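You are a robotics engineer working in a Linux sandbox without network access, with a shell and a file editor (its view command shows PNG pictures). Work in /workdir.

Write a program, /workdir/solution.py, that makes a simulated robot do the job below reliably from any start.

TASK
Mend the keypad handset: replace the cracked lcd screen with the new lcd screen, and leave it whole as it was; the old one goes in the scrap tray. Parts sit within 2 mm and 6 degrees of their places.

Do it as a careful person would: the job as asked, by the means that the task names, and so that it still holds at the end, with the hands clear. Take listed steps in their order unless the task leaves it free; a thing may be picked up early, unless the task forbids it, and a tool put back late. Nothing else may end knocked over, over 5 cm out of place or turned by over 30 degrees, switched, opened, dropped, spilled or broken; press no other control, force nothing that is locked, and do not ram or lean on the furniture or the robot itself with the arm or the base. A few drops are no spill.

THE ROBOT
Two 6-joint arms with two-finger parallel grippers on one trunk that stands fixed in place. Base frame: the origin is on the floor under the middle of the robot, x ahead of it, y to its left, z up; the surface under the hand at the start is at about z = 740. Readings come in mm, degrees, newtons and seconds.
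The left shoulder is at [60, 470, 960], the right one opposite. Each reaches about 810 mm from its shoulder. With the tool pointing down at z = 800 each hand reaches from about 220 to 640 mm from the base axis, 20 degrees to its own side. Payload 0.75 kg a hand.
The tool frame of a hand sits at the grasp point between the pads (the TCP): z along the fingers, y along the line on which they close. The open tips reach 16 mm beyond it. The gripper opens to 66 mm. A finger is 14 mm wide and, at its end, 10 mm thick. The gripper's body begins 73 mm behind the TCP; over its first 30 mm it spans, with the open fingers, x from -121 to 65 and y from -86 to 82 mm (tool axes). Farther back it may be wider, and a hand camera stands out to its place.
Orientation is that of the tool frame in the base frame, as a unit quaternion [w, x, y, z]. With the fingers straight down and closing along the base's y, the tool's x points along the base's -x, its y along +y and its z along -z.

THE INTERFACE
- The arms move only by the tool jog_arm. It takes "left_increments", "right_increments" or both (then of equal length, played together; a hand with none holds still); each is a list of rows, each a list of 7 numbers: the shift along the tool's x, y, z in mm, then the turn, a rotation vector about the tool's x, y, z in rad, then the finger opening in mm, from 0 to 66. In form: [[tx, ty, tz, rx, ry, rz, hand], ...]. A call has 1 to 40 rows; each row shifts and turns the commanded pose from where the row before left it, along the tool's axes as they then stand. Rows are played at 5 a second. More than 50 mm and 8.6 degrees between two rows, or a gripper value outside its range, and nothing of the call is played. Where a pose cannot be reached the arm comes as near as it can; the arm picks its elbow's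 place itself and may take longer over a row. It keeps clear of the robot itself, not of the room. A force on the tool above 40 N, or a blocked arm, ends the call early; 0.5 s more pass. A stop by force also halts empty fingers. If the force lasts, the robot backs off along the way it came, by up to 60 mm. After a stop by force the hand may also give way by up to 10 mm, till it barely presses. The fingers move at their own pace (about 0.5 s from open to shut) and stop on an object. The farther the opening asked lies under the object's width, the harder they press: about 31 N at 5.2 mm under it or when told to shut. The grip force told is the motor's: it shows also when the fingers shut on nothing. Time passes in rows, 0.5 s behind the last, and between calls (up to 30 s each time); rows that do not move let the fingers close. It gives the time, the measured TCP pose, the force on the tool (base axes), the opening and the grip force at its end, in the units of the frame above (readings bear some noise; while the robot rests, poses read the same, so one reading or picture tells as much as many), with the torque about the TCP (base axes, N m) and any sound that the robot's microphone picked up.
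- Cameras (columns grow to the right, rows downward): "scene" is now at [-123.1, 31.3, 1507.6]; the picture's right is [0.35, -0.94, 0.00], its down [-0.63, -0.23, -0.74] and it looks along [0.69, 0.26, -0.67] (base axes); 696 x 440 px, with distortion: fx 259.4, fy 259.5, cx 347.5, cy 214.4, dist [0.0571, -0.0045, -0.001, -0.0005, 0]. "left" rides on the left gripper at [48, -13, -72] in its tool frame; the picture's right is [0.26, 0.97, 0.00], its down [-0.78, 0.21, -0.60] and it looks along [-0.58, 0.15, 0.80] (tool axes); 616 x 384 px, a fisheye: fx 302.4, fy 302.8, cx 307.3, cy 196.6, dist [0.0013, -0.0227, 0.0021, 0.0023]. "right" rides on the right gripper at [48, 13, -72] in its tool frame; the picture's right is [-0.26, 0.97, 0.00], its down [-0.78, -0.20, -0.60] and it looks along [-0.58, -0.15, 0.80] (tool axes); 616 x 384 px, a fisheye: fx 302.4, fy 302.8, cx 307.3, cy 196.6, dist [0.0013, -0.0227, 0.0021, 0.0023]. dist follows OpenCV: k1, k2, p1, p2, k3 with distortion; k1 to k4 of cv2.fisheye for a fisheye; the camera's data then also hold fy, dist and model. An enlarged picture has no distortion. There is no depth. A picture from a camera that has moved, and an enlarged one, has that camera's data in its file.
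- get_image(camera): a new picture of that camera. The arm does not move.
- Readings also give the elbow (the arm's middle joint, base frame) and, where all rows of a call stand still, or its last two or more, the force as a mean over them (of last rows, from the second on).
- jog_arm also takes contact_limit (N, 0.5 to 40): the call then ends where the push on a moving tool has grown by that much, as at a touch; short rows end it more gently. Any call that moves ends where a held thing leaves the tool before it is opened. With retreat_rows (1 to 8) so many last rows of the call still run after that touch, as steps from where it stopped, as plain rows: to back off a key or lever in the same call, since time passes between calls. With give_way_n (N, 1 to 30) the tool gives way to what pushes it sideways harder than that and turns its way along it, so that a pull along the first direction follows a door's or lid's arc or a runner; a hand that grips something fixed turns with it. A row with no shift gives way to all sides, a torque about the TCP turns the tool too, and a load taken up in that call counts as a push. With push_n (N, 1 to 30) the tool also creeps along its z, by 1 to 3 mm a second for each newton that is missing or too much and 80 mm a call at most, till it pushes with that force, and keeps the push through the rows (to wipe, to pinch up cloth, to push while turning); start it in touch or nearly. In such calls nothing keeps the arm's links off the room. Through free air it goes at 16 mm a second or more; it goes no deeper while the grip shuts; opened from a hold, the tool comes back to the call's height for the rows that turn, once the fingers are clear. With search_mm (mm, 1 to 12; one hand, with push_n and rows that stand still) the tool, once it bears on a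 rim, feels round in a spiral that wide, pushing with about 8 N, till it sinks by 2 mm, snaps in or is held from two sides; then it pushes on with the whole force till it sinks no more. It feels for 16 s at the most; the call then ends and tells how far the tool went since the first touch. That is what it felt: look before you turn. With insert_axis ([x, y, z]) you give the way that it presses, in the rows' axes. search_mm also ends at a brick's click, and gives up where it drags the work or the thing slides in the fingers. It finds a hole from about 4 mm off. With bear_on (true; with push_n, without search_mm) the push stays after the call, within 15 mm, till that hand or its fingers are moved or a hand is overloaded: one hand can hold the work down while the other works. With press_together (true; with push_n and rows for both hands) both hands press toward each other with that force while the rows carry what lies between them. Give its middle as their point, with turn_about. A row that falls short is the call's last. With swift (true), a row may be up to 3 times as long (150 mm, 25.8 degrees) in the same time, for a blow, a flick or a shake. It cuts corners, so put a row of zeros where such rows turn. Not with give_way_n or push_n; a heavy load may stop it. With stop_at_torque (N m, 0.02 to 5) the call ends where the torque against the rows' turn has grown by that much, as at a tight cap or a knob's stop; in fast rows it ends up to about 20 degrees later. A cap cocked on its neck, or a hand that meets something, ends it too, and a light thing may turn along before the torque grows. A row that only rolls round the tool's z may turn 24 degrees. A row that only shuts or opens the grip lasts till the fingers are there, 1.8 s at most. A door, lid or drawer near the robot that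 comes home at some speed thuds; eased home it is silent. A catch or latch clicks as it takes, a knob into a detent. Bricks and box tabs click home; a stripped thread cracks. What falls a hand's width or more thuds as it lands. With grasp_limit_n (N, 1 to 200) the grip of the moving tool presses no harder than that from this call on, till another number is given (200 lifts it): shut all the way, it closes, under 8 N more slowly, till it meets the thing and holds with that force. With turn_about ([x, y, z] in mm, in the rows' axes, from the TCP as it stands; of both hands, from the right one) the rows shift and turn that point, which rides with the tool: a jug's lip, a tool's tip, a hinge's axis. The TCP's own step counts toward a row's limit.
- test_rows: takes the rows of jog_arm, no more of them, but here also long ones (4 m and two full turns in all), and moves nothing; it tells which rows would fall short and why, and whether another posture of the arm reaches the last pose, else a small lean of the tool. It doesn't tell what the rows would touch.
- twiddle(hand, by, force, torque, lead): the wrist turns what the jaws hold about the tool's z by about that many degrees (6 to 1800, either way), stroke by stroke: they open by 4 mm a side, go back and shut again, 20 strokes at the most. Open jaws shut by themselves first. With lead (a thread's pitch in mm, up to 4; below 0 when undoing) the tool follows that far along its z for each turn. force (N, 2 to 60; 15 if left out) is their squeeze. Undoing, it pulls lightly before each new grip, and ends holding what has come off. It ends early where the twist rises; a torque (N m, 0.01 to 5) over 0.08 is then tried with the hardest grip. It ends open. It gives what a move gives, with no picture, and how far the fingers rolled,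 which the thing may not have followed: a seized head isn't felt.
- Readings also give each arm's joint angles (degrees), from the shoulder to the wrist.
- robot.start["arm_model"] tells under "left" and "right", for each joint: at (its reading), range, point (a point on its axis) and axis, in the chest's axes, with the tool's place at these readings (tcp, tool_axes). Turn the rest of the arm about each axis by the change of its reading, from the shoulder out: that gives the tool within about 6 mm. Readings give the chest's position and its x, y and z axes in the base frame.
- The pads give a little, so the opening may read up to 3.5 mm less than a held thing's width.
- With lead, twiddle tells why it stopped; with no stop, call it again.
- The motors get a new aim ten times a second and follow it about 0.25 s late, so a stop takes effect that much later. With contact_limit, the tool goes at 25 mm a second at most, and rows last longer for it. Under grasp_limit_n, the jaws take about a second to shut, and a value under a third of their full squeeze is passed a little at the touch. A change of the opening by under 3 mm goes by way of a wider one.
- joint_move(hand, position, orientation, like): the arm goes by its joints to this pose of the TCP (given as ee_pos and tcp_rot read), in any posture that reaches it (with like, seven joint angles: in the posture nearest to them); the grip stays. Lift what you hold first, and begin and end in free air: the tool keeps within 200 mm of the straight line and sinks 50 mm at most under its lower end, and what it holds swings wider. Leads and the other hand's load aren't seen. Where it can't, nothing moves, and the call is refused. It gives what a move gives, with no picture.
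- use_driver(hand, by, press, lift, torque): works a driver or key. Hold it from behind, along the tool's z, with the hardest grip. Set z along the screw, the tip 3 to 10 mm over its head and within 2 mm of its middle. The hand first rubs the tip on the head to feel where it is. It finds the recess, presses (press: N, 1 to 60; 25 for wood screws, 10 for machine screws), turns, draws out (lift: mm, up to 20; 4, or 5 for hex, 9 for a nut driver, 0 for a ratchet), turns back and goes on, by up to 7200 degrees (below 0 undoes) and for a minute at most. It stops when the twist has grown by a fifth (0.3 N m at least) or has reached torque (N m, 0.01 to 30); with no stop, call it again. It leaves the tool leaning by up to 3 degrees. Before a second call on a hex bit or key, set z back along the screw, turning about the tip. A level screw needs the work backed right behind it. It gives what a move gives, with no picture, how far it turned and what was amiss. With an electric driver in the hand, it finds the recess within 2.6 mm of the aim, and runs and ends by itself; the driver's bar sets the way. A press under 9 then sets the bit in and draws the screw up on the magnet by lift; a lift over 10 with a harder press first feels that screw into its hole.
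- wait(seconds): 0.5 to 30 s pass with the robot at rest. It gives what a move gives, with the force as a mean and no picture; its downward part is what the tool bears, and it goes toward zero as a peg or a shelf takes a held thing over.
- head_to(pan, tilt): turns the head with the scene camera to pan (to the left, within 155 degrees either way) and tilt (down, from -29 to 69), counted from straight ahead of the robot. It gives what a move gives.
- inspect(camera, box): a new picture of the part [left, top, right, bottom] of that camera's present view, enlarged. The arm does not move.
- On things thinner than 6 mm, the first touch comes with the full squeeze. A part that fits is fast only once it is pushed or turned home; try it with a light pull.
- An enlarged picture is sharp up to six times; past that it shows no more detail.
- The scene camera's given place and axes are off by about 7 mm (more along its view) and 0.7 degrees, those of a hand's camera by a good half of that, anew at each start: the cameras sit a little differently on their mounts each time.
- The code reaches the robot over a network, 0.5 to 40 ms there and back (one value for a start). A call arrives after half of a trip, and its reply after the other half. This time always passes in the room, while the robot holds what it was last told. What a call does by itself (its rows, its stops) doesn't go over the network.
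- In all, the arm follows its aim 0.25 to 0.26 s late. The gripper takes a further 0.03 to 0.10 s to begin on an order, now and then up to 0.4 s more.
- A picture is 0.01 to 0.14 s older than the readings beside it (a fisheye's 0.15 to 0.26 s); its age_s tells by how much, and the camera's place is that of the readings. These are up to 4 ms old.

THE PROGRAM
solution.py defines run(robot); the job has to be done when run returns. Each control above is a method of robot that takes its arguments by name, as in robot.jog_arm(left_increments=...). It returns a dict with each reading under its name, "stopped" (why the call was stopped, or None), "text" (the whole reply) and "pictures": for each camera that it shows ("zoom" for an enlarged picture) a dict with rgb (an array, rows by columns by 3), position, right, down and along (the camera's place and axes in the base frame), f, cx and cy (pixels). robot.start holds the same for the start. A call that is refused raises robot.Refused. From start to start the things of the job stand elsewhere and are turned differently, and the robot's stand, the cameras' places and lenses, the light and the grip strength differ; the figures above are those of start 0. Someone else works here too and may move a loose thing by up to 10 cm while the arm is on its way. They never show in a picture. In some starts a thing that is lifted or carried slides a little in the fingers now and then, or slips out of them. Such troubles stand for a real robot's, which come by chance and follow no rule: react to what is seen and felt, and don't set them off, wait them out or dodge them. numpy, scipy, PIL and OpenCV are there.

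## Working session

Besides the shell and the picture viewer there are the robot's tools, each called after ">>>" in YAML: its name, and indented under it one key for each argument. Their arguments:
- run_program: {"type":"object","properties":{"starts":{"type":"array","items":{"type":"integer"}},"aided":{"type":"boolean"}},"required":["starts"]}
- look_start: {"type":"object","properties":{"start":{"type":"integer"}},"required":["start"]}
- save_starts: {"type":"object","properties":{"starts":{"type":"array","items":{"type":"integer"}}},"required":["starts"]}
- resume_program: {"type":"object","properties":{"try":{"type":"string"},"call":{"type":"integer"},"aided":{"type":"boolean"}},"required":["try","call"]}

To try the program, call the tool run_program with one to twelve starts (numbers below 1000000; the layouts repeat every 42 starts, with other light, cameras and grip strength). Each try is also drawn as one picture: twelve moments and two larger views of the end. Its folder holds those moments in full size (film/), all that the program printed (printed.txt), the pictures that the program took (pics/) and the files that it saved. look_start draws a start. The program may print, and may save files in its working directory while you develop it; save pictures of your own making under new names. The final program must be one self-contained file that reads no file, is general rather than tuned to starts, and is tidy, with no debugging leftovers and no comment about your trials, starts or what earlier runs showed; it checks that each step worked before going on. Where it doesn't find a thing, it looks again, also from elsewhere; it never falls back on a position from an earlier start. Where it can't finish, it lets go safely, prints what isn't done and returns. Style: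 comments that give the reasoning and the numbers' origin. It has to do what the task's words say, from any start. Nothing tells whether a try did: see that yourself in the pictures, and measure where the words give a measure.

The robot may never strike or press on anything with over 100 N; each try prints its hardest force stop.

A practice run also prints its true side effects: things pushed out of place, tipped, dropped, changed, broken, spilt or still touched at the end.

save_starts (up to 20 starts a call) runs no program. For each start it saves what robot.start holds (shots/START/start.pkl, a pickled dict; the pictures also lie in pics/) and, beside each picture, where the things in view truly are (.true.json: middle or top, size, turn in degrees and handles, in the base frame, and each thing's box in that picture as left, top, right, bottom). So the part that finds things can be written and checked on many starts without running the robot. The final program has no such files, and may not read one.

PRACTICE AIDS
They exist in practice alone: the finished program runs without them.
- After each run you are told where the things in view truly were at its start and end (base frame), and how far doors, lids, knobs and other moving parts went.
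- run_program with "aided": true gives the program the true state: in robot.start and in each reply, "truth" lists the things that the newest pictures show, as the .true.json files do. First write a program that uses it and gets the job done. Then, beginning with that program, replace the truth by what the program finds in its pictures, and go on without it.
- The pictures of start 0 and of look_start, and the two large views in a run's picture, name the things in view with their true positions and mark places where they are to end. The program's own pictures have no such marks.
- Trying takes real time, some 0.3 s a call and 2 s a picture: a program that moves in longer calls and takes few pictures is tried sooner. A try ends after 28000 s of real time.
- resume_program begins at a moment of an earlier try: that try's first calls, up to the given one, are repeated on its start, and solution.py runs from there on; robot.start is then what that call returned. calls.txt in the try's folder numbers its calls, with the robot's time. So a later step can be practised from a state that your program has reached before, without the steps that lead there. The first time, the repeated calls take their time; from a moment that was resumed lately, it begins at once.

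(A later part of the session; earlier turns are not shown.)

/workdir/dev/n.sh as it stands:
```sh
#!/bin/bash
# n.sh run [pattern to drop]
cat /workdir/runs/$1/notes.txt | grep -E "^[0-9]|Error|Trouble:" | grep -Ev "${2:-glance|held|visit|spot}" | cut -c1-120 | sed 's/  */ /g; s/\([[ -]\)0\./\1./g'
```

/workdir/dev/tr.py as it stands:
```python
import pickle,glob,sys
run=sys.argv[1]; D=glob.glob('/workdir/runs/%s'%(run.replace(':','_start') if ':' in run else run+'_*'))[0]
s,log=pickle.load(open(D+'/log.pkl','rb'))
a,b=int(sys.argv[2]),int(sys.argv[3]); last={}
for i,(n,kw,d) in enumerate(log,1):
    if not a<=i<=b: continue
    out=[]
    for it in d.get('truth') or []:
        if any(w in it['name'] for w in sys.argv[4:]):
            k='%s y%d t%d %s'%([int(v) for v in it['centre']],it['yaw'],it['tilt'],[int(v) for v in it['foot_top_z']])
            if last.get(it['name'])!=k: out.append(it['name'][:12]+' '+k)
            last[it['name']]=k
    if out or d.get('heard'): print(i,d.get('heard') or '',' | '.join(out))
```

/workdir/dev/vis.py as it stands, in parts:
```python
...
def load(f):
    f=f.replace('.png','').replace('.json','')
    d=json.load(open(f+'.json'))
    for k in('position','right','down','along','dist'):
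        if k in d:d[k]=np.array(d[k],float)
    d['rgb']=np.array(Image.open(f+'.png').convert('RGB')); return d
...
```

>>> run_program:
  starts: [84,86,88,90,92,94]
  aided: true

```text
start 84: the program ran to its end; ended at 350 s after 213 calls; force stops 17, the hardest at 54 N; side effects: kp keys is still touched; kp screen is still touched; picture: runs/038_start84/film.png
truly, at the start (base frame, mm): new lcd screen middle [358.0, -122.0, 755.0], turned -104.0 degrees; keypad phone middle [415.0, 0.0, 767.0], turned -90.0 degrees; keypad middle [387.0, 0.0, 774.0], turned -90.0 degrees; phone front middle [415.0, 0.0, 772.0], turned -90.0 degrees; cracked lcd screen middle [439.0, 0.0, 772.0], turned -90.0 degrees; scrap top [416.0, 205.0, 744.0], turned -59.0 degrees; scrap tray middle [416.0, 205.0, 751.0], turned -59.0 degrees; phone holder middle [415.0, 0.0, 753.0], turned -90.0 degrees; spare screen board middle [394.0, -159.0, 750.0], turned -104.0 degrees; keypad phone leaflet middle [668.0, 77.0, 873.0], turned -74.0 degrees; replacement screen middle [355.0, -483.0, 754.0], turned -90.0 degrees
truly, at the end (base frame, mm): new lcd screen middle [383.0, -15.0, 780.0], turned -106.0 degrees; keypad phone middle [415.0, 0.0, 767.0], turned -90.0 degrees; keypad middle [387.0, 0.0, 774.0], turned -90.0 degrees; screen bezel middle [439.0, -141.0, 747.0], turned -104.0 degrees; phone front middle [385.0, -195.0, 757.0], turned -104.0 degrees; cracked lcd screen middle [416.0, 203.0, 746.0], turned -126.0 degrees; scrap top [416.0, 205.0, 744.0], turned -59.0 degrees; phone holder middle [415.0, 0.0, 753.0], turned -90.0 degrees; spare screen board middle [394.0, -159.0, 750.0], turned -104.0 degrees; scrap tray middle [416.0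, 205.0, 751.0], turned -59.0 degrees; keypad phone leaflet middle [668.0, 77.0, 873.0], turned -74.0 degrees; folded blue t-shirt middle [455.0, 596.0, 769.0], turned -89.0 degrees; folded blue t-shirt middle [461.0, 588.0, 749.0], turned -91.0 degrees
Stopped, because the right arm was stopped: stopped in row 4 (right hand): the force on the tool passed its limit at 50 N (the readings are from after the stop); the commanded pose is now the measured one.
Stopped, because the right arm was stopped: stopped in row 8 (right hand): the force on the tool passed its limit at 40 N (the readings are from after the stop); the commanded pose is now the measured one.
Not done: seat the new screen.
Not done: seat the bezel.
Not done: seat the front.
calls 213 downs 0 stirs 0 lands 12 ['147   TROUBLE the right arm was stopped: stopped in row 9 (right hand): the force on the t', '153   TROUBLE the right arm was stopped: stopped in row 7 (right hand): the force on the t', '156   TROUBLE the right arm was stopped: stopped in row 4 (right hand): the force on the t', '159   TROUBLE the right arm was stopped: stopped in row 3 (right hand): the force on the t', '162   TROUBLE the right arm was stopped: stopped in row 4 (right hand): the force on the t', '170   TROUBLE the right arm was stopped: stopped in row 7 (right hand): the force on the t', '173   TROUBLE the right arm was stopped: stopped in row 4 (right hand): the force on the t', '176   TROUBLE the right arm was stopped: stopped in row 4 (right hand): the force on the t', '179   TROUBLE the right arm was stopped: stopped in row 4 (right hand): the force on the t', '187   TROUBLE the right arm was stopped: stopped in row 7 (right hand): the force on the t', '190   TROUBLE the right arm was stopped: stopped in row 5 (right hand): the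 force on the t', '193   TROUBLE the right arm was stopped: stopped in row 5 (right hand): the force on the t', '196   TROUBLE the right arm was stopped: stopped in row 5 (right hand): the force on the t', '199   TROUBLE the right arm was stopped: stopped in row 5 (right hand): the force on the t', '202   TROUBLE the right arm was stopped: stopped in row 4 (right hand): the force on the t', '205   TROUBLE the right arm was stopped: stopped in row 4 (right hand): the force on the t']

start 86: the program ran to its end; ended at 838 s after 496 calls; force stops 0; side effects: none; picture: runs/038_start86/film.png
truly, at the start (base frame, mm): new lcd screen middle [298.0, -186.0, 755.0], turned -107.0 degrees; keypad phone middle [365.0, -50.0, 767.0], turned -90.0 degrees; keypad middle [337.0, -50.0, 774.0], turned -90.0 degrees; screen bezel middle [389.0, -50.0, 773.0], turned -90.0 degrees; phone front middle [365.0, -50.0, 772.0], turned -90.0 degrees; cracked lcd screen middle [389.0, -50.0, 772.0], turned -90.0 degrees; scrap top [403.0, 137.0, 744.0], turned -127.0 degrees; spare screen board middle [332.0, -225.0, 750.0], turned -107.0 degrees; keypad phone leaflet middle [700.0, -173.0, 873.0], turned -73.0 degrees; phone holder middle [365.0, -50.0, 753.0], turned -90.0 degrees; pressure plate middle [465.0, -533.0, 757.0], turned -90.0 degrees; scrap tray middle [403.0, 137.0, 751.0], turned -127.0 degrees; replacement screen middle [305.0, -533.0, 754.0], turned -90.0 degrees; foam pad middle [465.0, -625.0, 755.0], turned -90.0 degrees; phone board middle [385.0, -625.0, 746.0], turned -90.0 degrees; purple phone middle [305.0, -625.0, 757.0], turned -90.0 degrees
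truly, at the end (base frame, mm): new lcd screen middle [389.0, -50.0, 772.0], turned -90.0 degrees; keypad phone middle [365.0, -50.0, 767.0], turned -90.0 degrees; keypad middle [337.0, -50.0, 774.0], turned -90.0 degrees; screen bezel middle [389.0, -50.0, 773.0], turned -90.0 degrees; phone front middle [365.0, -50.0, 772.0], turned -90.0 degrees; cracked lcd screen middle [401.0, 135.0, 746.0], turned -137.0 degrees; scrap top [403.0, 137.0, 744.0], turned -127.0 degrees; spare screen board middle [332.0, -225.0, 750.0], turned -107.0 degrees; replacement screen middle [305.0, -533.0, 754.0], turned -90.0 degrees; folded blue t-shirt middle [405.0, 546.0, 769.0], turned -89.0 degrees; folded blue t-shirt middle [411.0, 538.0, 749.0], turned -91.0 degrees; scrap tray middle [403.0, 137.0, 751.0], turned -127.0 degrees; pressure plate middle [465.0, -533.0, 757.0], turned -90.0 degrees; phone holder middle [365.0, -50.0, 753.0], turned -90.0 degrees; purple phone middle [305.0, -625.0, 757.0], turned -90.0 degrees; phone board middle [385.0, -625.0, 746.0], turned -90.0 degrees
calls 496 downs 9 stirs 17 lands 35 ['69   TROUBLE the right arm was stopped: stopped in row 6 (right hand): the held thing left', '102   TROUBLE the right arm was stopped: stopped in row 4 (right hand): the held thing lef', '233   TROUBLE the bezel is not fast in its seat', '299   TROUBLE the bezel has come loose under the front', '382   TROUBLE the bezel has come loose under the front']

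start 88: the program ran to its end; ended at 1844 s after 911 calls; force stops 6, the hardest at 40 N; side effects: none; picture: runs/038_start88/film.png
truly, at the start (base frame, mm): new lcd screen middle [346.0, -142.0, 755.0], turned -118.0 degrees; keypad phone middle [365.0, 0.0, 767.0], turned -90.0 degrees; keypad middle [337.0, 0.0, 774.0], turned -90.0 degrees; screen bezel middle [389.0, 0.0, 773.0], turned -90.0 degrees; phone front middle [365.0, 0.0, 772.0], turned -90.0 degrees; cracked lcd screen middle [389.0, 0.0, 772.0], turned -90.0 degrees; scrap top [390.0, 197.0, 744.0], turned -117.0 degrees; scrap tray middle [390.0, 197.0, 751.0], turned -117.0 degrees; spare screen board middle [372.0, -187.0, 750.0], turned -118.0 degrees; phone holder middle [365.0, 0.0, 753.0], turned -90.0 degrees; keypad phone leaflet middle [701.0, 13.0, 873.0], turned -108.0 degrees; replacement screen middle [305.0, -483.0, 754.0], turned -90.0 degrees; folded blue t-shirt middle [405.0, 596.0, 769.0], turned -89.0 degrees
truly, at the end (base frame, mm): new lcd screen middle [388.0, 3.0, 772.0], turned -92.0 degrees; keypad phone middle [364.0, 4.0, 767.0], turned -92.0 degrees; keypad middle [338.0, 63.0, 752.0], turned -92.0 degrees; screen bezel middle [282.0, -91.0, 742.0], turned -93.0 degrees; phone front middle [356.0, -218.0, 757.0], turned -118.0 degrees; cracked lcd screen middle [392.0, 196.0, 746.0], turned -134.0 degrees; scrap top [390.0, 197.0, 744.0], turned -117.0 degrees; replacement screen middle [305.0, -483.0, 754.0], turned -90.0 degrees; scrap tray middle [390.0, 197.0, 751.0], turned -117.0 degrees; spare screen board middle [372.0, -187.0, 750.0], turned -118.0 degrees; pressure plate middle [465.0, -483.0, 757.0], turned -90.0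 degrees; purple phone middle [305.0, -575.0, 757.0], turned -90.0 degrees; folded blue t-shirt middle [405.0, 596.0, 769.0], turned -89.0 degrees; phone board middle [385.0, -575.0, 746.0], turned -90.0 degrees; folded blue t-shirt middle [411.0, 588.0, 749.0], turned -91.0 degrees; foam pad middle [465.0, -575.0, 755.0], turned -90.0 degrees
Stopped, because the bezel does not go into its seat.
Not done: park the bezel.
Not done: seat the new screen.
Not done: seat the bezel.
Not done: seat the front.
calls 911 downs 28 stirs 19 lands 119 ['149   TROUBLE the right arm was stopped: stopped in row 9 (right hand): the held thing lef', '197   TROUBLE the fingers do not get down beside the new screen', '212   TROUBLE the right arm was stopped: stopped in row 9 (right hand): the force on the t', '228   TROUBLE the right arm was stopped: stopped in row 9 (right hand): the force on the t', '247   TROUBLE the fingers do not get down beside the new screen', '265   TROUBLE the right arm was stopped: stopped in row 9 (right hand): the force on the t', '281   TROUBLE the left arm was stopped: stopped in row 10 (left hand): the force on the to', '298   TROUBLE the fingers do not get down beside the new screen', '316   TROUBLE the right arm was stopped: stopped in row 9 (right hand): the force on the t', '330   TROUBLE the right arm was stopped: stopped in row 9 (right hand): the force on the t', '372   TROUBLE the right arm was stopped: out of reach', '544   TROUBLE the new screen does not go into its seat', '660   TROUBLE the new screen is not fast in its seat', '765   TROUBLE the new screen is not fast in its seat', '822   TROUBLE the right arm was stopped: stopped in row 7 (right hand): the held thing lef', '896   TROUBLE the bezel does not go into its seat']

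start 90: the program ran to its end; ended at 530 s after 344 calls; force stops 0; side effects: kp cracked was dropped, not set down; picture: runs/038_start90/film.png
truly, at the start (base frame, mm): new lcd screen middle [321.0, -147.0, 755.0], turned -76.0 degrees; keypad middle [337.0, 0.0, 774.0], turned -90.0 degrees; phone front middle [365.0, 0.0, 772.0], turned -90.0 degrees; cracked lcd screen middle [389.0, 0.0, 772.0], turned -90.0 degrees; scrap top [323.0, 161.0, 744.0], turned -68.0 degrees; scrap tray middle [323.0, 161.0, 751.0], turned -68.0 degrees; phone holder middle [365.0, 0.0, 753.0], turned -90.0 degrees; spare screen board middle [371.0, -163.0, 750.0], turned -76.0 degrees; keypad phone leaflet middle [635.0, -46.0, 873.0], turned -86.0 degrees
truly, at the end (base frame, mm): new lcd screen middle [321.0, -147.0, 755.0], turned -76.0 degrees; keypad phone middle [365.0, 0.0, 767.0], turned -90.0 degrees; keypad middle [337.0, 0.0, 774.0], turned -90.0 degrees; screen bezel middle [402.0, -126.0, 747.0], turned -76.0 degrees; phone front middle [382.0, -198.0, 757.0], turned -75.0 degrees; cracked lcd screen middle [327.0, 265.0, 742.0], turned -175.0 degrees; scrap top [323.0, 161.0, 744.0], turned -68.0 degrees; replacement screen middle [305.0, -483.0, 754.0], turned -90.0 degrees; scrap tray middle [323.0, 161.0, 751.0], turned -68.0 degrees; spare screen board middle [371.0, -163.0, 750.0], turned -76.0 degrees; pressure plate middle [465.0, -483.0, 757.0], turned -90.0 degrees; purple phone middle [305.0, -575.0, 757.0], turned -90.0 degrees; folded blue t-shirt middle [405.0, 596.0, 769.0], turned -89.0 degrees; phone board middle [385.0, -575.0, 746.0], turned -90.0 degrees; folded blue t-shirt middle [411.0, 588.0, 749.0],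 turned -91.0 degrees; foam pad middle [465.0, -575.0, 755.0], turned -90.0 degrees
Stopped, because the cracked screen was not found.
Not done: scrap the cracked screen.
Not done: seat the new screen.
Not done: seat the bezel.
Not done: seat the front.
calls 344 downs 0 stirs 0 lands 4 ['73   TROUBLE the right arm was stopped: stopped in row 7 (right hand): the held thing left', '118   TROUBLE the left arm was stopped: stopped in row 7 (left hand): the held thing left ', '134   TROUBLE the cracked screen was not found', '150   TROUBLE the cracked screen was not found', '166   TROUBLE the cracked screen was not found', '182   TROUBLE the cracked screen was not found', '198   TROUBLE the cracked screen was not found', '214   TROUBLE the cracked screen was not found', '230   TROUBLE the cracked screen was not found', '246   TROUBLE the cracked screen was not found', '262   TROUBLE the cracked screen was not found', '278   TROUBLE the cracked screen was not found', '294   TROUBLE the cracked screen was not found', '310   TROUBLE the cracked screen was not found', '326   TROUBLE the cracked screen was not found', '342   TROUBLE the cracked screen was not found']

start 92: the program ran to its end; ended at 580 s after 352 calls; force stops 0; side effects: kp bezel is still touched; picture: runs/038_start92/film.png
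truly, at the start (base frame, mm): new lcd screen middle [472.0, -186.0, 755.0], turned -84.0 degrees; keypad phone middle [465.0, -50.0, 767.0], turned -90.0 degrees; keypad middle [437.0, -50.0, 774.0], turned -90.0 degrees; phone front middle [465.0, -50.0, 772.0], turned -90.0 degrees; cracked lcd screen middle [489.0, -50.0, 772.0], turned -90.0 degrees; scrap top [480.0, 140.0, 744.0], turned -66.0 degrees; scrap tray middle [480.0, 140.0, 751.0], turned -66.0 degrees; phone holder middle [465.0, -50.0, 753.0], turned -90.0 degrees; spare screen board middle [519.0, -209.0, 750.0], turned -84.0 degrees
truly, at the end (base frame, mm): new lcd screen middle [471.0, -193.0, 755.0], turned -86.0 degrees; keypad phone middle [465.0, -50.0, 767.0], turned -90.0 degrees; keypad middle [437.0, -50.0, 774.0], turned -90.0 degrees; screen bezel middle [520.0, -138.0, 958.0], turned -84.0 degrees; phone front middle [526.0, -252.0, 757.0], turned -86.0 degrees; cracked lcd screen middle [489.0, -50.0, 772.0], turned -90.0 degrees; scrap top [480.0, 140.0, 744.0], turned -66.0 degrees; spare screen board middle [517.0, -217.0, 750.0], turned -86.0 degrees; phone holder middle [465.0, -50.0, 753.0], turned -90.0 degrees; keypad phone leaflet middle [768.0, -130.0, 873.0], turned -91.0 degrees; scrap tray middle [480.0, 140.0, 751.0], turned -66.0 degrees; folded blue t-shirt middle [505.0, 546.0, 769.0], turned -89.0 degrees; folded blue t-shirt middle [511.0, 538.0, 749.0], turned -91.0 degrees; pressure plate middle [565.0, -533.0, 757.0], turned -90.0 degrees
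Stopped, because there is no room to lay the bezel down.
Stopped, because the right arm was stopped: out of reach.
Not done: park the bezel.
Not done: scrap the cracked screen.
Not done: seat the new screen.
Not done: seat the bezel.
Not done: seat the front.
calls 352 downs 0 stirs 0 lands 20 ['74   TROUBLE the right arm was stopped: stopped in row 8 (right hand): the held thing left', '116   TROUBLE the fingers do not get down beside the bezel', '154   TROUBLE the phone is no longer where it was', '188   TROUBLE the fingers do not get down beside the bezel', '220   TROUBLE the phone is no longer where it was', '257   TROUBLE the phone is no longer where it was', '275   TROUBLE the phone is no longer where it was', '299   TROUBLE the phone is no longer where it was', '337   TROUBLE there is no room to lay the bezel down', '339   TROUBLE there is no room to lay the bezel down', '341   TROUBLE there is no room to lay the bezel down', '343   TROUBLE there is no room to lay the bezel down', '345   TROUBLE there is no room to lay the bezel down', '347   TROUBLE there is no room to lay the bezel down', '349   TROUBLE there is no room to lay the bezel down', '351   TROUBLE there is no room to lay the bezel down']

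start 94: the program ran to its end; ended at 418 s after 242 calls; force stops 0; side effects: none; picture: runs/038_start94/film.png
truly, at the start (base frame, mm): new lcd screen middle [333.0, -230.0, 755.0], turned -108.0 degrees; keypad phone middle [365.0, -100.0, 767.0], turned -90.0 degrees; keypad middle [337.0, -100.0, 774.0], turned -90.0 degrees; phone front middle [365.0, -100.0, 772.0], turned -90.0 degrees; cracked lcd screen middle [389.0, -100.0, 772.0], turned -90.0 degrees; scrap top [382.0, 98.0, 744.0], turned -75.0 degrees; scrap tray middle [382.0, 98.0, 751.0], turned -75.0 degrees; spare screen board middle [366.0, -270.0, 750.0], turned -108.0 degrees; phone holder middle [365.0, -100.0, 753.0], turned -90.0 degrees; pressure plate middle [465.0, -583.0, 757.0], turned -90.0 degrees; replacement screen middle [305.0, -583.0, 754.0], turned -90.0 degrees
truly, at the end (base frame, mm): new lcd screen middle [389.0, -100.0, 772.0], turned -90.0 degrees; keypad phone middle [365.0, -100.0, 767.0], turned -90.0 degrees; keypad middle [337.0, -100.0, 774.0], turned -90.0 degrees; screen bezel middle [389.0, -100.0, 773.0], turned -90.0 degrees; phone front middle [365.0, -100.0, 772.0], turned -90.0 degrees; cracked lcd screen middle [379.0, 97.0, 746.0], turned -29.0 degrees; scrap top [382.0, 98.0, 744.0], turned -75.0 degrees; spare screen board middle [366.0, -270.0, 750.0], turned -108.0 degrees; folded blue t-shirt middle [405.0, 496.0, 769.0], turned -89.0 degrees; folded blue t-shirt middle [411.0, 488.0, 749.0], turned -91.0 degrees; scrap tray middle [382.0, 98.0, 751.0], turned -75.0 degrees; phone holder middle [365.0, -100.0, 753.0], turned -90.0 degrees; replacement screen middle [305.0, -583.0, 754.0], turned -90.0 degrees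; pressure plate middle [465.0, -583.0, 757.0], turned -90.0 degrees; purple phone middle [305.0, -675.0, 757.0], turned -90.0 degrees; phone board middle [385.0, -675.0, 746.0], turned -90.0 degrees
calls 242 downs 3 stirs 2 lands 13 ['62   TROUBLE the right arm was stopped: stopped in row 11 (right hand): the held thing lef', '141   TROUBLE the right arm was stopped: stopped in row 6 (right hand): the held thing lef']
```

```bash
cd /workdir; dev/n.sh 038_start84 "glance| land |beside" | sed -n '/seat new/,$p' | head -40; echo; dev/n.sh 038_start88 "glance| land |beside|held " | sed -n '/scrap cracked/,$p' | head -90
```

```text
125 ===== seat new screen
125 INJECT phone
125 chose right (0, 0) -4.0 False 52
128 chose right (0, 0) -4.0 False 52
130 k33 lying new screen 71/71+0 [-52.00 -204.84 -18.88 .41 .22 1.71]
130 chose right (0, 0) -4.0 False 52
133 k34 lying new screen 64/71+0 [-51.59 -205.42 -18.98 .43 .48 1.66]
136 k35 lying new screen 61/71+0 [-52.09 -205.04 -18.89 .41 .35 1.71]
138 gripped [-.02 -.48 .61 .05 .40 -.02] 34.8
140 set aside [-60.00 -100.00 -29.00 .00 .00 .00]
144 k36 held new screen 57/71+0 [.63 -.13 .64 -.57 .06 -.23]
147 >> stopped in row 9 (right hand): the force on the tool passed its limit at 40 N (the readings are from after t
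147 TROUBLE the right arm was stopped: stopped in row 9 (right hand): the force on the tool passed its limit at 40 N (
147 ===== seat new screen
149 set aside [-60.00 -100.00 -29.00 .00 .00 .00]
151 k37 held new screen 58/71+0 [-.11 -.03 1.07 -.19 3.38 .11]
153 >> stopped in row 7 (right hand): the force on the tool passed its limit at 40 N (the readings are from after t
153 TROUBLE the right arm was stopped: stopped in row 7 (right hand): the force on the tool passed its limit at 40 N (
153 ===== seat new screen
155 set aside [-60.00 -100.00 -29.00 .00 .00 .00]
156 >> stopped in row 4 (right hand): the force on the tool passed its limit at 40 N (the readings are from after t
156 TROUBLE the right arm was stopped: stopped in row 4 (right hand): the force on the tool passed its limit at 40 N (
156 ===== seat new screen
158 set aside [-60.00 -100.00 -29.00 .00 .00 .00]
159 >> stopped in row 3 (right hand): the force on the tool passed its limit at 45 N (the readings are from after t
159 TROUBLE the right arm was stopped: stopped in row 3 (right hand): the force on the tool passed its limit at 45 N (
159 ===== seat new screen
161 set aside [-60.00 -100.00 -29.00 .00 .00 .00]
162 >> stopped in row 4 (right hand): the force on the tool passed its limit at 48 N (the readings are from after t
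162 TROUBLE the right arm was stopped: stopped in row 4 (right hand): the force on the tool passed its limit at 48 N (
162 ===== seat new screen
164 set aside [-60.00 -100.00 -29.00 .00 .00 .00]
168 k38 held new screen 57/71+0 [-.07 .01 .21 -.02 1.19 .03]
170 >> stopped in row 7 (right hand): the force on the tool passed its limit at 44 N (the readings are from after t
170 TROUBLE the right arm was stopped: stopped in row 7 (right hand): the force on the tool passed its limit at 44 N (
170 ===== seat new screen
172 set aside [-60.00 -100.00 -29.00 .00 .00 .00]
173 >> stopped in row 4 (right hand): the force on the tool passed its limit at 41 N (the readings are from after t
173 TROUBLE the right arm was stopped: stopped in row 4 (right hand): the force on the tool passed its limit at 41 N (
173 ===== seat new screen

82 ===== scrap cracked screen
82 INJECT tray
82 chose left (0, 0) -10.0 True 6
89 calibrated 84 84
91 k22 site phone holder 87/90+0 [359.81 -6.22 770.29 -2.95 1.91 3.42]
91 met left [-3.03 -1.74 .31] [3.80 .81 -.09]
91 chose left (0, 0) -8.0 True -4
93 k23 site phone holder 66/66+110 [366.09 -3.30 771.21 .42 -.01 3.84]
93 chose left (0, 0) -8.0 True -4
93 in tray [3.51 -145.56 26.28 -.00 .00 33.32]
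104 gripped [.27 -.26 .01 -.21 .15 -.11] 34.7
109 k27 site scrap tray 9/27+0 [454.29 156.75 752.99 .02 .05 -23.02]
114 k28 spot scrap tray 20/35+0 [386.37 190.48 744.92 -.03 .01 -27.21]
116 k29 site scrap tray 21/26+0 [394.24 195.91 742.53 -.06 -2.18 -21.86]
119 set down [1.15 -1.25 .06 .30 -.13 .01]
124 k30 site scrap tray 27/33+0 [393.97 194.60 744.67 -.47 -1.56 -22.02]
124 k30 lying cracked screen 71/71+0 [44.38 194.27 -25.75 -.60 -3.09 -43.26]
124 in tray [4.04 -.23 .60 .03 -1.46 -17.39]
124 ===== seat new screen
124 INJECT phone
124 chose right (0, 0) -4.0 True -8
127 chose right (0, 0) -4.0 True -8
129 k31 lying new screen 71/71+0 [12.13 -95.32 -18.21 .09 -.13 -31.59]
129 chose right (0, 0) -4.0 True -8
132 k32 lying new screen 65/71+0 [12.06 -95.42 -17.66 -.03 -.09 -31.41]
135 k33 lying new screen 61/71+0 [12.05 -95.15 -17.92 .08 -.11 -31.52]
137 k34 lying new screen 61/71+0 [12.34 -94.98 -18.27 .01 -.10 -31.45]
139 k35 lying new screen 61/71+0 [12.51 -95.54 -18.09 .02 -.05 -31.18]
141 k36 lying new screen 61/71+0 [12.47 -95.41 -17.74 .03 -.08 -31.21]
143 k37 lying new screen 61/71+0 [12.32 -95.34 -17.98 -.01 -.15 -31.45]
145 gripped [-.15 -1.06 .20 -.18 .21 .12] 34.9
149 ===== seat new screen
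155 k38 seek new screen 17/68+0 [-18.83 20.05 -.07 14.19 -6.48 86.76]
160 k39 found new screen 39/61+0 [4.44 -11.81 2.19 .59 -25.05 177.32]
160 chose right (180, 0) -.0 False 60
162 k40 lying new screen 35/64+0 [5.26 -20.48 -1.62 3.87 -2.32 179.42]
165 k41 found new screen 33/50+0 [12.27 46.75 -14.67 -5.99 -1.82 85.46]
165 chose right (0, 0) -4.0 True 0
167 k42 lying new screen 36/68+0 [3.26 46.71 -27.12 -.32 -1.14 86.24]
170 k43 found new screen 52/68+0 [10.36 45.81 -13.82 4.82 -.42 -93.12]
170 chose right (0, 0) -4.0 True -8
172 k44 lying new screen 39/61+0 [-1.57 41.33 -20.49 15.55 -14.12 -93.52]
172 chose right (0, -10) -4.0 True 18
174 k45 lying new screen 35/71+0 [5.97 40.16 -21.21 2.28 -2.32 -93.39]
177 k46 seek new screen 19/61+0 [-23.16 27.01 .67 7.33 -18.00 88.17]
182 k47 found new screen 43/61+0 [-.30 -9.68 1.91 2.65 4.31 -1.26]
182 chose right (0, 0) -4.0 True 0
184 k48 lying new screen 50/71+0 [14.22 -13.06 -12.31 -2.62 6.77 -3.01]
184 chose right (0, 0) -4.0 True 110
186 k49 lying new screen 57/71+0 [18.81 -12.54 -20.21 -2.76 9.23 -3.61]
186 chose right (0, 0) -4.0 True 110
189 k50 lying new screen 58/61+0 [22.09 -16.35 -30.66 -.52 .10 -1.95]
195 k51 lying new screen 55/61+0 [22.09 -15.41 -30.76 -.05 .24 -1.86]
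197 k52 lying new screen 63/71+0 [21.88 -15.51 -30.78 -.10 .37 -1.89]
197 ===== seat new screen
200 chose right (0, 10) -4.0 True 128
202 k53 lying new screen 71/71+0 [21.42 -16.68 -31.22 -.28 .08 -1.85]
202 chose right (0, 10) -4.0 True 120
204 k54 lying new screen 71/71+0 [22.37 -15.88 -31.05 -.06 -.06 -1.91]
204 chose right (0, 10) -4.0 True 120
207 k55 lying new screen 67/71+0 [21.78 -15.20 -31.04 .02 .16 -1.80]
212 >> stopped in row 9 (right hand): the force on the tool passed its limit at 40 N (the readings are from after t
212 TROUBLE the right arm was stopped: stopped in row 9 (right hand): the force on the tool passed its limit at 40 N (
212 ===== seat new screen
215 chose right (0, -10) -4.0 True 128
218 k56 lying new screen 66/66+0 [22.45 -16.24 -31.13 -.00 -.05 -1.87]
218 chose right (0, -10) -4.0 True 120
220 k57 lying new screen 71/71+0 [22.10 -16.30 -31.35 -.02 -.07 -1.84]
220 chose right (0, -10) -4.0 True 120
223 k58 lying new screen 59/71+0 [22.18 -15.74 -30.87 -.08 .21 -1.88]
228 >> stopped in row 9 (right hand): the force on the tool passed its limit at 40 N (the readings are from after t
228 TROUBLE the right arm was stopped: stopped in row 9 (right hand): the force on the tool passed its limit at 40 N (
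228 ===== seat new screen
231 chose left (0, 0) -18.0 True 149
234 chose left (0, 0) -18.0 True 141
236 k59 lying new screen 71/71+0 [20.88 -16.13 -31.42 -.31 .20 3.16]
236 chose left (0, 0) -20.0 True 143
239 k60 lying new screen 51/61+0 [20.62 -15.63 -31.73 -.22 .65 3.38]
245 k61 lying new screen 51/61+0 [20.47 -15.95 -31.70 -.20 .67 3.40]
247 k62 lying new screen 51/61+0 [20.45 -16.03 -31.69 -.21 .76 3.28]
247 ===== seat new screen
250 chose right (0, 0) -4.0 True 158
253 chose right (0, 0) -4.0 True 150
255 k63 lying new screen 71/71+0 [22.19 -15.88 -31.00 -.14 .09 -1.94]
255 chose right (0, 0) -4.0 True 150
257 k64 lying new screen 71/71+0 [22.13 -16.17 -31.29 -.12 .08 -1.94]
257 chose right (0, 0) -4.0 True 150
260 k65 lying new screen 61/71+0 [21.89 -15.65 -30.90 -.11 .32 -1.89]
265 >> stopped in row 9 (right hand): the force on the tool passed its limit at 40 N (the readings are from after t
265 TROUBLE the right arm was stopped: stopped in row 9 (right hand): the force on the tool passed its limit at 40 N (
```

```bash
cd /workdir; dev/n.sh 038_start90 "glance| land |beside|held " | sed -n '/scrap cracked/,$p' | head -32; echo; dev/n.sh 038_start92 "glance| land |held [^t]" | sed -n '/park bezel/,$p' | head -70; python3 dev/tr.py 038:90 110 136 cracked
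```

```text
81 ===== scrap cracked screen
81 INJECT tray
81 chose left (0, 0) -10.0 True 6
88 calibrated 81 84
90 k24 site phone holder 90/90+0 [371.43 21.39 766.75 3.97 .66 2.72]
90 met left [3.93 -.71 -.51] [-6.57 -17.62 5.17]
90 chose left (0, 0) -10.0 True -2
92 k25 site phone holder 66/66+131 [366.76 -5.63 771.35 .09 -.15 2.57]
92 chose left (0, 0) -12.0 True 0
92 in tray [-10.39 -122.90 26.49 .00 -.00 -32.14]
104 gripped [.30 .01 .20 -.09 .11 -.04] 34.8
109 k30 site scrap tray 15/21+0 [328.47 128.09 738.33 2.46 .40 23.59]
114 k31 spot scrap tray 29/37+0 [321.57 160.93 744.83 -.01 .12 20.70]
116 k32 site scrap tray 13/18+0 [309.41 165.74 741.95 .40 .12 24.27]
118 >> heard: thud
118 ===== scrap cracked screen
123 k33 seek cracked screen 17/61+0 [-72.02 234.11 2.73 12.20 -1.93 109.28]
128 k34 seek cracked screen 23/71+0 [-78.65 192.03 2.46 1.80 -14.09 16.80]
130 k35 seek cracked screen 19/61+0 [-70.99 -5.73 1.80 14.75 -9.36 95.14]
132 k36 seek cracked screen 21/71+0 [47.13 -30.01 1.09 21.76 -2.98 175.99]
134 k37 seek cracked screen 21/71+0 [-36.59 42.61 2.00 23.74 -2.05 174.84]
134 TROUBLE the cracked screen was not found
134 ===== scrap cracked screen
139 k38 seek cracked screen 17/68+0 [-70.76 234.61 2.63 4.06 -7.73 111.93]
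144 k39 seek cracked screen 25/61+0 [-23.25 140.08 1.48 11.27 -8.00 115.46]
146 k40 seek cracked screen 17/61+0 [-66.49 22.61 2.46 -6.60 -6.73 -93.91]
148 k41 seek cracked screen 16/41+0 [-97.02 -119.31 2.73 6.09 -8.03 12.91]
150 k42 seek cracked screen 22/71+0 [-36.89 42.53 1.96 24.88 -2.79 174.50]
150 TROUBLE the cracked screen was not found
150 ===== scrap cracked screen
155 k43 seek cracked screen 17/68+0 [-71.36 234.81 3.85 1.37 -6.89 112.07]
160 k44 seek cracked screen 12/61+0 [-83.31 230.14 2.15 14.51 -8.93 107.70]

51 ===== park bezel
51 INJECT board
51 chose right (0, 0) -16.0 True 12
54 k15 site phone holder 66/66+113 [465.50 -57.04 769.71 -.30 .35 1.25]
54 chose right (0, 0) -16.0 True 4
60 beside [-.57 .63 .08]
62 beside [.10 -.08 -.01]
63 k19 lying bezel 66/67+7 [22.79 -.04 .21 .05 -.19 -.13]
65 gripped [.53 -.03 -.00 -.04 -.03 -.01] 39.9
66 >> heard: pop
69 k20 site spare screen board 5/25+0 [518.29 -197.35 751.78 .02 .15 -7.67]
73 k21 spot spare screen board 29/62+0 [516.46 -211.88 750.71 .10 .05 10.17]
74 >> stopped in row 8 (right hand): the held thing left the tool; the commanded pose is now the measured one
74 TROUBLE the right arm was stopped: stopped in row 8 (right hand): the held thing left the tool; the commanded pose 
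74 ===== park bezel
80 k22 found bezel 55/55+33 [56.07 -75.63 -25.81 2.38 -10.72 -173.31]
80 chose right (-90, 0) 8.0 False 74
82 k23 lying bezel 76/76+0 [51.38 -81.31 -23.80 -9.96 3.31 6.43]
82 chose right (0, -10) -12.0 True 26
84 k24 lying bezel 67/67+23 [52.26 -79.95 -27.52 -7.91 -.32 6.61]
84 chose right (0, -10) -24.0 True 30
86 k25 lying bezel 65/67+19 [54.79 -86.11 -29.22 -9.12 -.86 4.96]
86 chose right (0, 0) -10.0 True 6
88 k26 lying bezel 67/67+16 [52.61 -80.87 -27.93 -8.26 -.43 6.57]
88 chose right (0, -10) -10.0 True 24
91 k27 lying bezel 65/67+20 [52.59 -81.60 -27.43 -8.00 -.60 6.09]
94 k28 lying bezel 64/67+17 [52.68 -81.84 -27.30 -8.04 -.68 6.00]
94 beside [-.39 .65 1.60]
96 k29 lying bezel 64/67+19 [52.73 -81.80 -27.47 -8.09 -.67 6.03]
96 beside [.61 .27 1.52]
98 k30 lying bezel 64/67+18 [52.68 -81.68 -27.52 -7.97 -.61 5.93]
98 beside [.39 -.12 1.51]
100 k31 lying bezel 64/67+17 [52.79 -81.69 -27.49 -8.04 -.73 5.97]
100 beside [.31 .21 1.44]
102 k32 lying bezel 64/67+18 [52.74 -81.72 -27.54 -8.04 -.68 6.01]
102 beside [.38 .14 1.48]
104 k33 lying bezel 65/67+16 [52.85 -81.86 -27.65 -7.99 -.63 5.90]
104 beside [1.31 -1.10 1.41]
106 k34 lying bezel 65/67+18 [52.96 -81.71 -27.44 -8.03 -.73 6.06]
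106 beside [.39 .23 1.49]
108 k35 lying bezel 65/67+16 [52.95 -81.91 -27.56 -8.06 -.75 5.99]
108 beside [.41 1.01 1.71]
110 k36 lying bezel 66/67+16 [52.98 -81.48 -27.59 -7.97 -.69 6.08]
110 beside [-.67 -1.48 1.22]
112 k37 lying bezel 64/67+17 [52.88 -81.86 -27.36 -8.06 -.68 5.95]
112 beside [-.49 -.32 1.32]
114 k38 lying bezel 64/67+18 [52.81 -81.37 -27.72 -7.98 -.63 6.03]
114 beside [-.06 .39 1.51]
116 k39 lying bezel 65/67+16 [52.78 -81.45 -27.68 -8.00 -.67 6.02]
116 beside [.15 -.01 1.40]
116 TROUBLE the fingers do not get down beside the bezel
116 ===== park bezel
119 chose right (0, 0) -10.0 True 14
121 k40 lying bezel 67/67+21 [52.73 -81.13 -27.71 -8.10 -.48 6.47]
121 chose right (0, 0) -26.0 True 22
123 k41 lying bezel 67/67+18 [55.05 -87.04 -29.74 -9.29 -.90 4.80]
123 chose right (0, 0) -10.0 True -2
125 k42 lying bezel 66/66+22 [53.46 -79.42 -28.01 -8.29 -.64 6.68]
125 chose right (0, 0) -16.0 True 32
128 k43 lying bezel 64/67+25 [53.34 -83.80 -28.86 -8.45 -.48 5.63]
131 k44 lying bezel 61/67+19 [53.23 -83.77 -28.39 -8.58 -.77 5.56]
131 beside [.22 .28 1.19]
133 k45 lying bezel 61/67+19 [53.40 -83.96 -28.40 -8.59 -.75 5.53]
133 beside [.58 .92 1.29]
135 k46 lying bezel 63/67+19 [53.31 -83.93 -28.42 -8.57 -.61 5.55]
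135 beside [-.40 .07 1.21]
137 k47 lying bezel 62/67+18 [53.30 -83.84 -28.45 -8.58 -.77 5.53]
137 beside [-.56 -.34 1.17]
139 k48 lying bezel 63/67+19 [53.29 -83.82 -28.52 -8.63 -.62 5.47]
139 beside [-.01 -.28 1.25]
110  cracked lcd  [329, 105, 867] y-146 t4 [863, 871]
111  cracked lcd  [303, 340, 980] y-93 t5 [976, 984]
112  cracked lcd  [303, 340, 979] y-93 t5 [975, 983]
115  cracked lcd  [327, 168, 801] y-159 t4 [797, 805]
117  cracked lcd  [326, 169, 863] y-160 t4 [859, 866]
118 thud cracked lcd  [327, 265, 742] y-175 t180 [740, 744]
```

```bash
cd /workdir; dev/n.sh 038_start90 "glance| land |beside" | sed -n '/^109/,/^123/p' | cut -c1-200; python3 - <<'EOF'
import pickle
s,log=pickle.load(open('runs/038_start90/log.pkl','rb'))
for i in range(114,120):
    n,kw,d=log[i]; print(i+1,n,d.get('left_ee_pos'),d.get('left_opening'),d.get('stopped'))
    if n=='jog_arm': print('    ',[ [round(x,1) for x in r[:3]] for r in kw.get('left_increments',[])])
EOF
dev/n.sh 038_start92 "glance| land |held [^t]|beside" | sed -n '/^154/,$p' | head -50;  python3 dev/tr.py 038:92 70 340 bezel | head -30; cat dev/see.py
```

```text
109 k30 held cracked screen 56/71+0 [.14 .11 .39 -.37 -.01 .05]
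109 k30 site scrap tray 15/21+0 [328.47 128.09 738.33 2.46 .40 23.59]
114 k31 spot scrap tray 29/37+0 [321.57 160.93 744.83 -.01 .12 20.70]
116 k32 held cracked screen 54/71+0 [-.00 .01 -.01 .09 .01 .03]
116 k32 site scrap tray 13/18+0 [309.41 165.74 741.95 .40 .12 24.27]
118 >> heard: thud
118 >> stopped in row 7 (left hand): the held thing left the tool; the commanded pose is now the measured one
118 TROUBLE the left arm was stopped: stopped in row 7 (left hand): the held thing left the tool; the commanded pose i
118 ===== scrap cracked screen
123 k33 seek cracked screen 17/61+0 [-72.02 234.11 2.73 12.20 -1.93 109.28]
115 jog_arm [329.7, 176.7, 811.5] 34.8 None
     [[2.3, -0.2, 2.8], [-0.7, -15.5, 14.1], [-2.1, -15.2, 14.4], [-3.4, -14.6, 14.6], [-4.6, -14.1, 14.8], [-5.8, -13.3, 15.0], [-9.0, -12.8, 13.9], [-11.7, -12.0, 13.2], [-8.6, -10.7, 16.0], [-9.3, -9.7, 16.2], [-9.8, -8.5, 16.4], [-10.3, -7.4, 16.6], [-5.3, -3.1, 8.5], [-3.8, -2.0, 5.9], [-1.6, -0.8, 2.6], [0.0, 0.0, -0.0], [0.0, 0.0, -0.0], [1.6, 1.5, -2.5], [0.0, 0.0, 0.0]]
116 inspect None None None
117 jog_arm [328.8, 177.3, 873.0] 34.8 None
     [[-4.5, 3.2, -6.7], [-2.0, 0.8, -11.9], [-2.0, 0.8, -11.9], [-2.1, 0.7, -11.9], [-2.0, 0.8, -11.9], [-1.0, 0.4, -6.0], [-0.7, 0.2, -4.1], [-0.4, 0.2, -1.8], [0.0, -0.0, -0.0], [0.0, -0.0, -0.0], [3.2, -0.9, 4.6], [0.0, -0.0, 0.0]]
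118 jog_arm [324.7, 234.8, 914.2] 0.1 stopped in row 7 (left hand): the held thing left the tool; the commanded pose is now the measured one
     [[4.2, 1.2, -1.8], [11.8, 4.5, -11.6], [11.6, 5.8, -11.3], [11.1, 6.9, -11.1], [10.7, 8.1, -10.8], [10.0, 9.2, -10.6], [9.3, 10.3, -10.4], [8.4, 11.2, -10.1], [7.4, 12.1, -10.0], [6.3, 12.9, -9.7], [5.2, 13.6, -9.4], [1.5, 13.5, -11.7], [-0.8, 6.6, -6.6], [0.7, 5.3, -3.2], [0.2, 2.2, -1.4], [-0.0, 0.0, 0.0], [-0.0, 0.0, 0.0], [1.8, -1.4, 4.1], [-0.0, -0.0, -0.0]]
119 jog_arm [324.0, 234.8, 914.3] 8.1 None
     [[-0.4, 0.1, -3.0], [0.0, 0.0, 0.0]]
120 jog_arm [323.8, 234.6, 939.7] 8.1 None
     [[-1.0, 0.4, -7.9], [-1.6, 0.5, -11.9], [-1.3, 0.4, -9.9], [-0.0, 0.0, -0.0]]
154 k56 site phone holder 6/13+0 [474.33 -65.66 777.36 .23 -.11 1.05]
154 TROUBLE the phone is no longer where it was
154 ===== park bezel
157 chose right (0, 10) -16.0 True 30
159 k57 lying bezel 67/67+23 [52.65 -83.15 -28.87 -8.67 -.43 6.01]
159 chose right (0, 10) -12.0 True 18
162 k58 lying bezel 65/67+21 [52.70 -82.55 -28.22 -7.95 -.67 6.24]
166 k59 lying bezel 62/67+22 [52.94 -82.57 -27.80 -7.95 -.74 6.09]
168 k60 lying bezel 63/67+23 [52.73 -82.39 -27.83 -8.00 -.49 5.90]
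170 k61 lying bezel 62/67+22 [52.98 -82.21 -28.04 -7.98 -.73 6.18]
172 k62 lying bezel 64/67+22 [53.00 -82.18 -28.12 -7.90 -.75 6.16]
174 k63 lying bezel 63/67+23 [52.93 -82.63 -27.87 -7.98 -.75 6.01]
176 k64 lying bezel 65/67+22 [52.97 -82.84 -28.08 -8.03 -.78 6.07]
178 k65 lying bezel 62/67+22 [52.84 -82.56 -28.00 -7.98 -.63 6.07]
180 k66 lying bezel 64/67+23 [53.14 -82.57 -27.81 -7.96 -.76 6.13]
182 k67 lying bezel 64/67+22 [53.04 -82.72 -27.96 -7.98 -.76 6.15]
184 k68 lying bezel 64/67+23 [53.07 -82.75 -27.91 -8.02 -.75 6.11]
186 k69 lying bezel 64/67+23 [52.79 -82.51 -28.00 -7.97 -.71 6.15]
188 k70 lying bezel 64/67+23 [53.06 -82.59 -28.08 -7.98 -.71 6.10]
188 ===== park bezel
191 chose right (0, 0) -10.0 True 54
193 k71 lying bezel 67/67+22 [52.56 -83.87 -27.80 -7.46 -.37 7.52]
193 chose right (0, 0) -10.0 True 38
196 k72 lying bezel 66/67+23 [52.64 -84.87 -27.28 -7.15 -.60 7.24]
199 k73 lying bezel 66/67+22 [52.61 -85.00 -27.55 -7.26 -.74 7.13]
201 k74 lying bezel 62/67+24 [52.58 -84.94 -27.59 -7.25 -.62 7.08]
203 k75 lying bezel 64/67+24 [52.61 -84.93 -27.58 -7.25 -.69 7.10]
205 k76 lying bezel 64/67+22 [52.60 -84.91 -27.68 -7.28 -.73 7.08]
207 k77 lying bezel 62/67+23 [52.64 -85.05 -27.68 -7.29 -.66 7.10]
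209 k78 lying bezel 64/67+24 [52.53 -85.02 -27.82 -7.31 -.67 7.14]
211 k79 lying bezel 64/67+23 [52.81 -84.90 -27.55 -7.29 -.73 7.07]
213 k80 lying bezel 64/67+24 [52.54 -84.47 -27.56 -7.20 -.67 7.20]
215 k81 lying bezel 65/67+22 [52.77 -85.07 -27.53 -7.29 -.69 7.07]
217 k82 lying bezel 64/67+23 [52.67 -84.97 -27.61 -7.26 -.62 7.14]
219 k83 lying bezel 64/67+24 [52.59 -84.73 -27.48 -7.23 -.67 7.08]
220 k84 site phone holder 3/15+0 [474.66 -66.34 775.84 -.01 .01 13.64]
220 TROUBLE the phone is no longer where it was
220 ===== park bezel
223 chose right (0, -10) -8.0 True 54
225 k85 lying bezel 67/67+22 [52.28 -83.29 -27.05 -7.22 -.41 7.48]
225 chose right (0, -10) -8.0 True 46
228 k86 lying bezel 66/67+17 [52.27 -83.74 -27.06 -7.12 -.52 7.27]
234 k87 lying bezel 64/67+17 [52.59 -84.20 -26.94 -7.12 -.68 7.21]
236 k88 lying bezel 64/67+18 [52.50 -84.16 -26.91 -7.13 -.62 7.22]
238 k89 lying bezel 64/67+17 [52.38 -84.23 -26.97 -7.13 -.57 7.18]
240 k90 lying bezel 66/67+19 [52.71 -84.23 -27.20 -7.12 -.49 7.17]
242 k91 lying bezel 65/67+18 [52.56 -84.03 -27.09 -7.17 -.45 7.33]
244 k92 lying bezel 65/67+18 [52.61 -84.24 -26.98 -7.08 -.65 7.20]
246 k93 lying bezel 65/67+18 [52.80 -84.37 -27.21 -7.16 -.70 7.15]
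248 k94 lying bezel 65/67+17 [52.79 -84.31 -27.27 -7.15 -.66 7.18]
70  screen bezel [531, -121, 804] y-84 t1 [802, 807]
71  screen bezel [463, -50, 809] y-91 t3 [805, 813]
72  screen bezel [463, -49, 809] y-91 t3 [805, 813]
74  screen bezel [522, -132, 746] y-84 t9 [740, 751]
189  screen bezel [522, -133, 746] y-84 t9 [740, 751]
190  screen bezel [522, -135, 745] y-83 t8 [740, 751]
305  screen bezel [522, -138, 745] y-82 t8 [740, 751]
334  screen bezel [521, -137, 746] y-82 t8 [740, 751]
335  screen bezel [522, -137, 746] y-82 t8 [740, 751]
336  screen bezel [520, -137, 754] y-82 t8 [749, 760]
337  screen bezel [521, -139, 766] y-82 t8 [761, 772]
338  screen bezel [521, -139, 789] y-82 t9 [783, 795]
339  screen bezel [521, -138, 790] y-82 t9 [784, 796]
340  screen bezel [519, -140, 807] y-82 t9 [800, 814]
# usage: see.py run cols scale k1 k2 ...   (draws the fits of kept pictures)
exec(open('/workdir/dev/off.py').read())
ims=[]
for k in sys.argv[4:]:
    raw=k.endswith('r'); k=int(k.rstrip('r'))
    d=K(sys.argv[1],k); p=d['pic']
    im=p['rgb'].copy()
    if not raw: im[cv2.morphologyEx(np.uint8(p['clear']),cv2.MORPH_GRADIENT,np.ones((2,2),np.uint8))>0]=(0,255,255)
    for what,name,T,e in ([] if raw else d['fits']):
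        if not len(e): continue
        sp,ok,_=measure_edges(p,T,e,3.0); ok&=np.abs(misses(p,T,e,sp))<1
        a,b,_=piece_pixels(p,T,e)
        for u,v,o in zip(a,b,ok):
            if np.abs(np.r_[u,v]).max()<5000: cv2.line(im,tuple(np.rint((u*.8+v*.2)*8).astype(int)),tuple(np.rint((u*.2+v*.8)*8).astype(int)),(0,255,0) if o else (255,0,255),1,cv2.LINE_AA,3)
    cv2.putText(im,str(k),(5,25),0,.9,(255,255,0),2); ims.append(im)
show(ims,int(sys.argv[2]),scale=float(sys.argv[3]))
```

```bash
cd /workdir; python3 dev/see.py 038:90 3 0.6 30 32 33r 34r 38r 29; cat dev/off.py
```

```text
import sys,json,glob,pickle; sys.path.insert(0,'/workdir/dev')
exec(open('/workdir/dev/core.py').read()); exec(open('/workdir/dev/devtools.py').read())
from scipy.optimize import least_squares
def kept(f):
    d=pickle.load(open(f+'.pkl','rb')); d['pic']['rgb']=np.array(Image.open(f+'.png').convert('RGB')); return d
def ortho(pic,T,x,y,z,s,grid=10):
    X,Y=np.meshgrid(x[1]-(np.arange(int((x[1]-x[0])*s))+.5)/s,y[1]-(np.arange(int((y[1]-y[0])*s))+.5)/s,indexing='ij')
    uv=pixels(pic,apply(T,np.stack([X,Y,0*X+z],-1))).astype(np.float32)
    im=cv2.remap(pic['rgb'],uv[...,0],uv[...,1],cv2.INTER_CUBIC)
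    if grid:
        for a in range(int(np.ceil(x[0]/grid))*grid,x[1],grid):
            for b in range(int(np.ceil(y[0]/grid))*grid,y[1],grid):
                cv2.circle(im,(int((y[1]-b)*s),int((x[1]-a)*s)),2 if a==0 or b==0 else 1,(255,0,255),-1)
    return im
def bundle(pics,Ts,modelf,par,free,rngs=(8,4,3)):
    par=dict(par);Ts=list(Ts)
    for rng in rngs:
        eyes=[inv(T)[:3,3] for T in Ts]; D=[]
        for i,(p,T,e) in enumerate(zip(pics,Ts,eyes)):
            M,ok,_=measure_edges(p,T,modelf(par,e,i),rng);D.append((M,ok))
        n=len(free);v=np.zeros(n+6*len(pics))
        def res(i,v):
            q=dict(par);q.update({k:par[k]+x for k,x in zip(free,v)})
            return misses(pics[i],Ts[i]@from_vector(v[n+6*i:n+6*i+6]),modelf(q,eyes[i],i)[D[i][1]],D[i][0][D[i][1]])
        r=[];J=[]
        for i in range(len(pics)):
            r0=res(i,v);Ji=np.zeros((len(r0),len(v)))
            for k in [*range(n),*range(n+6*i,n+6*i+6)]:
                u=v.copy();u[k]+=1e-4;Ji[:,k]=(res(i,u)-r0)/1e-4
            r.append(r0);J.append(Ji)
        r=np.concatenate(r);J=np.vstack(J)
        for sc in (4,2,1,1,1,1,1):
            s=sc*rng/6;w=s**2/(s**2+(r+J@v)**2)**2
            H=J.T@(w[:,None]*J)+np.diag(np.r_[np.ones(n)*.1,np.ones(len(v)-n)*.05]);v=np.linalg.solve(H,-J.T@(w*r))
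        par.update({k:par[k]+x for k,x in zip(free,v)})
        Ts=[T@from_vector(v[n+6*i:n+6*i+6]) for i,T in enumerate(Ts)]
    sd=np.sqrt(np.diag(inv(H)))[:n]*.4
    print('med %.2f'%np.median(np.abs(r+J@v)),' '.join('%s=%.2f(%.2f)'%(k,par[k],s) for k,s in zip(free,sd)))
    return par,Ts
def rectn(x0,x1,y0,y1,z,c,m=1,n=(5,5),sides='rfln'):
    ends={"r":((x0+m,y0,z),(x1-m,y0,z)),"f":((x1,y0+m,z),(x1,y1-m,z)),"l":((x1-m,y1,z),(x0+m,y1,z)),"n":((x0,y1-m,z),(x0,y0+m,z))}
    return np.vstack([line(*ends[s],c,norm(np.subtract(*ends[s]))/n[s in'fn']) for s in sides]+[np.zeros((0,9))])
def show(ims,cols,f='/tmp/m.png',scale=1):
    H=max(i.shape[0] for i in ims);W=max(i.shape[1] for i in ims);m=np.zeros((H*((len(ims)+cols-1)//cols),W*cols,3),np.uint8)
    for k,i in enumerate(ims): m[k//cols*H:k//cols*H+i.shape[0],k%cols*W:k%cols*W+i.shape[1]]=i
    if scale!=1:m=cv2.resize(m,None,fx=scale,fy=scale,interpolation=cv2.INTER_AREA)
    Image.fromarray(m).save(f)
def K(run,k):
    D=glob.glob('/workdir/runs/%s'%(run.replace(':','_start') if ':' in run else run+'_*'))[0]+'/'
    d=pickle.load(open(D+'k%03d.pkl'%k,'rb')); d['pic']['rgb']=np.array(Image.open(D+'k%03d.jpg'%k)); c=d['pic'].get('clear'); d['pic']=prepare(d['pic'])
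    if c is not None: d['pic']['clear']=np.float32(cv2.imdecode(c,0))
    return d
np.set_printoptions(linewidth=200,formatter={'float':lambda x:'%.2f'%x})
```

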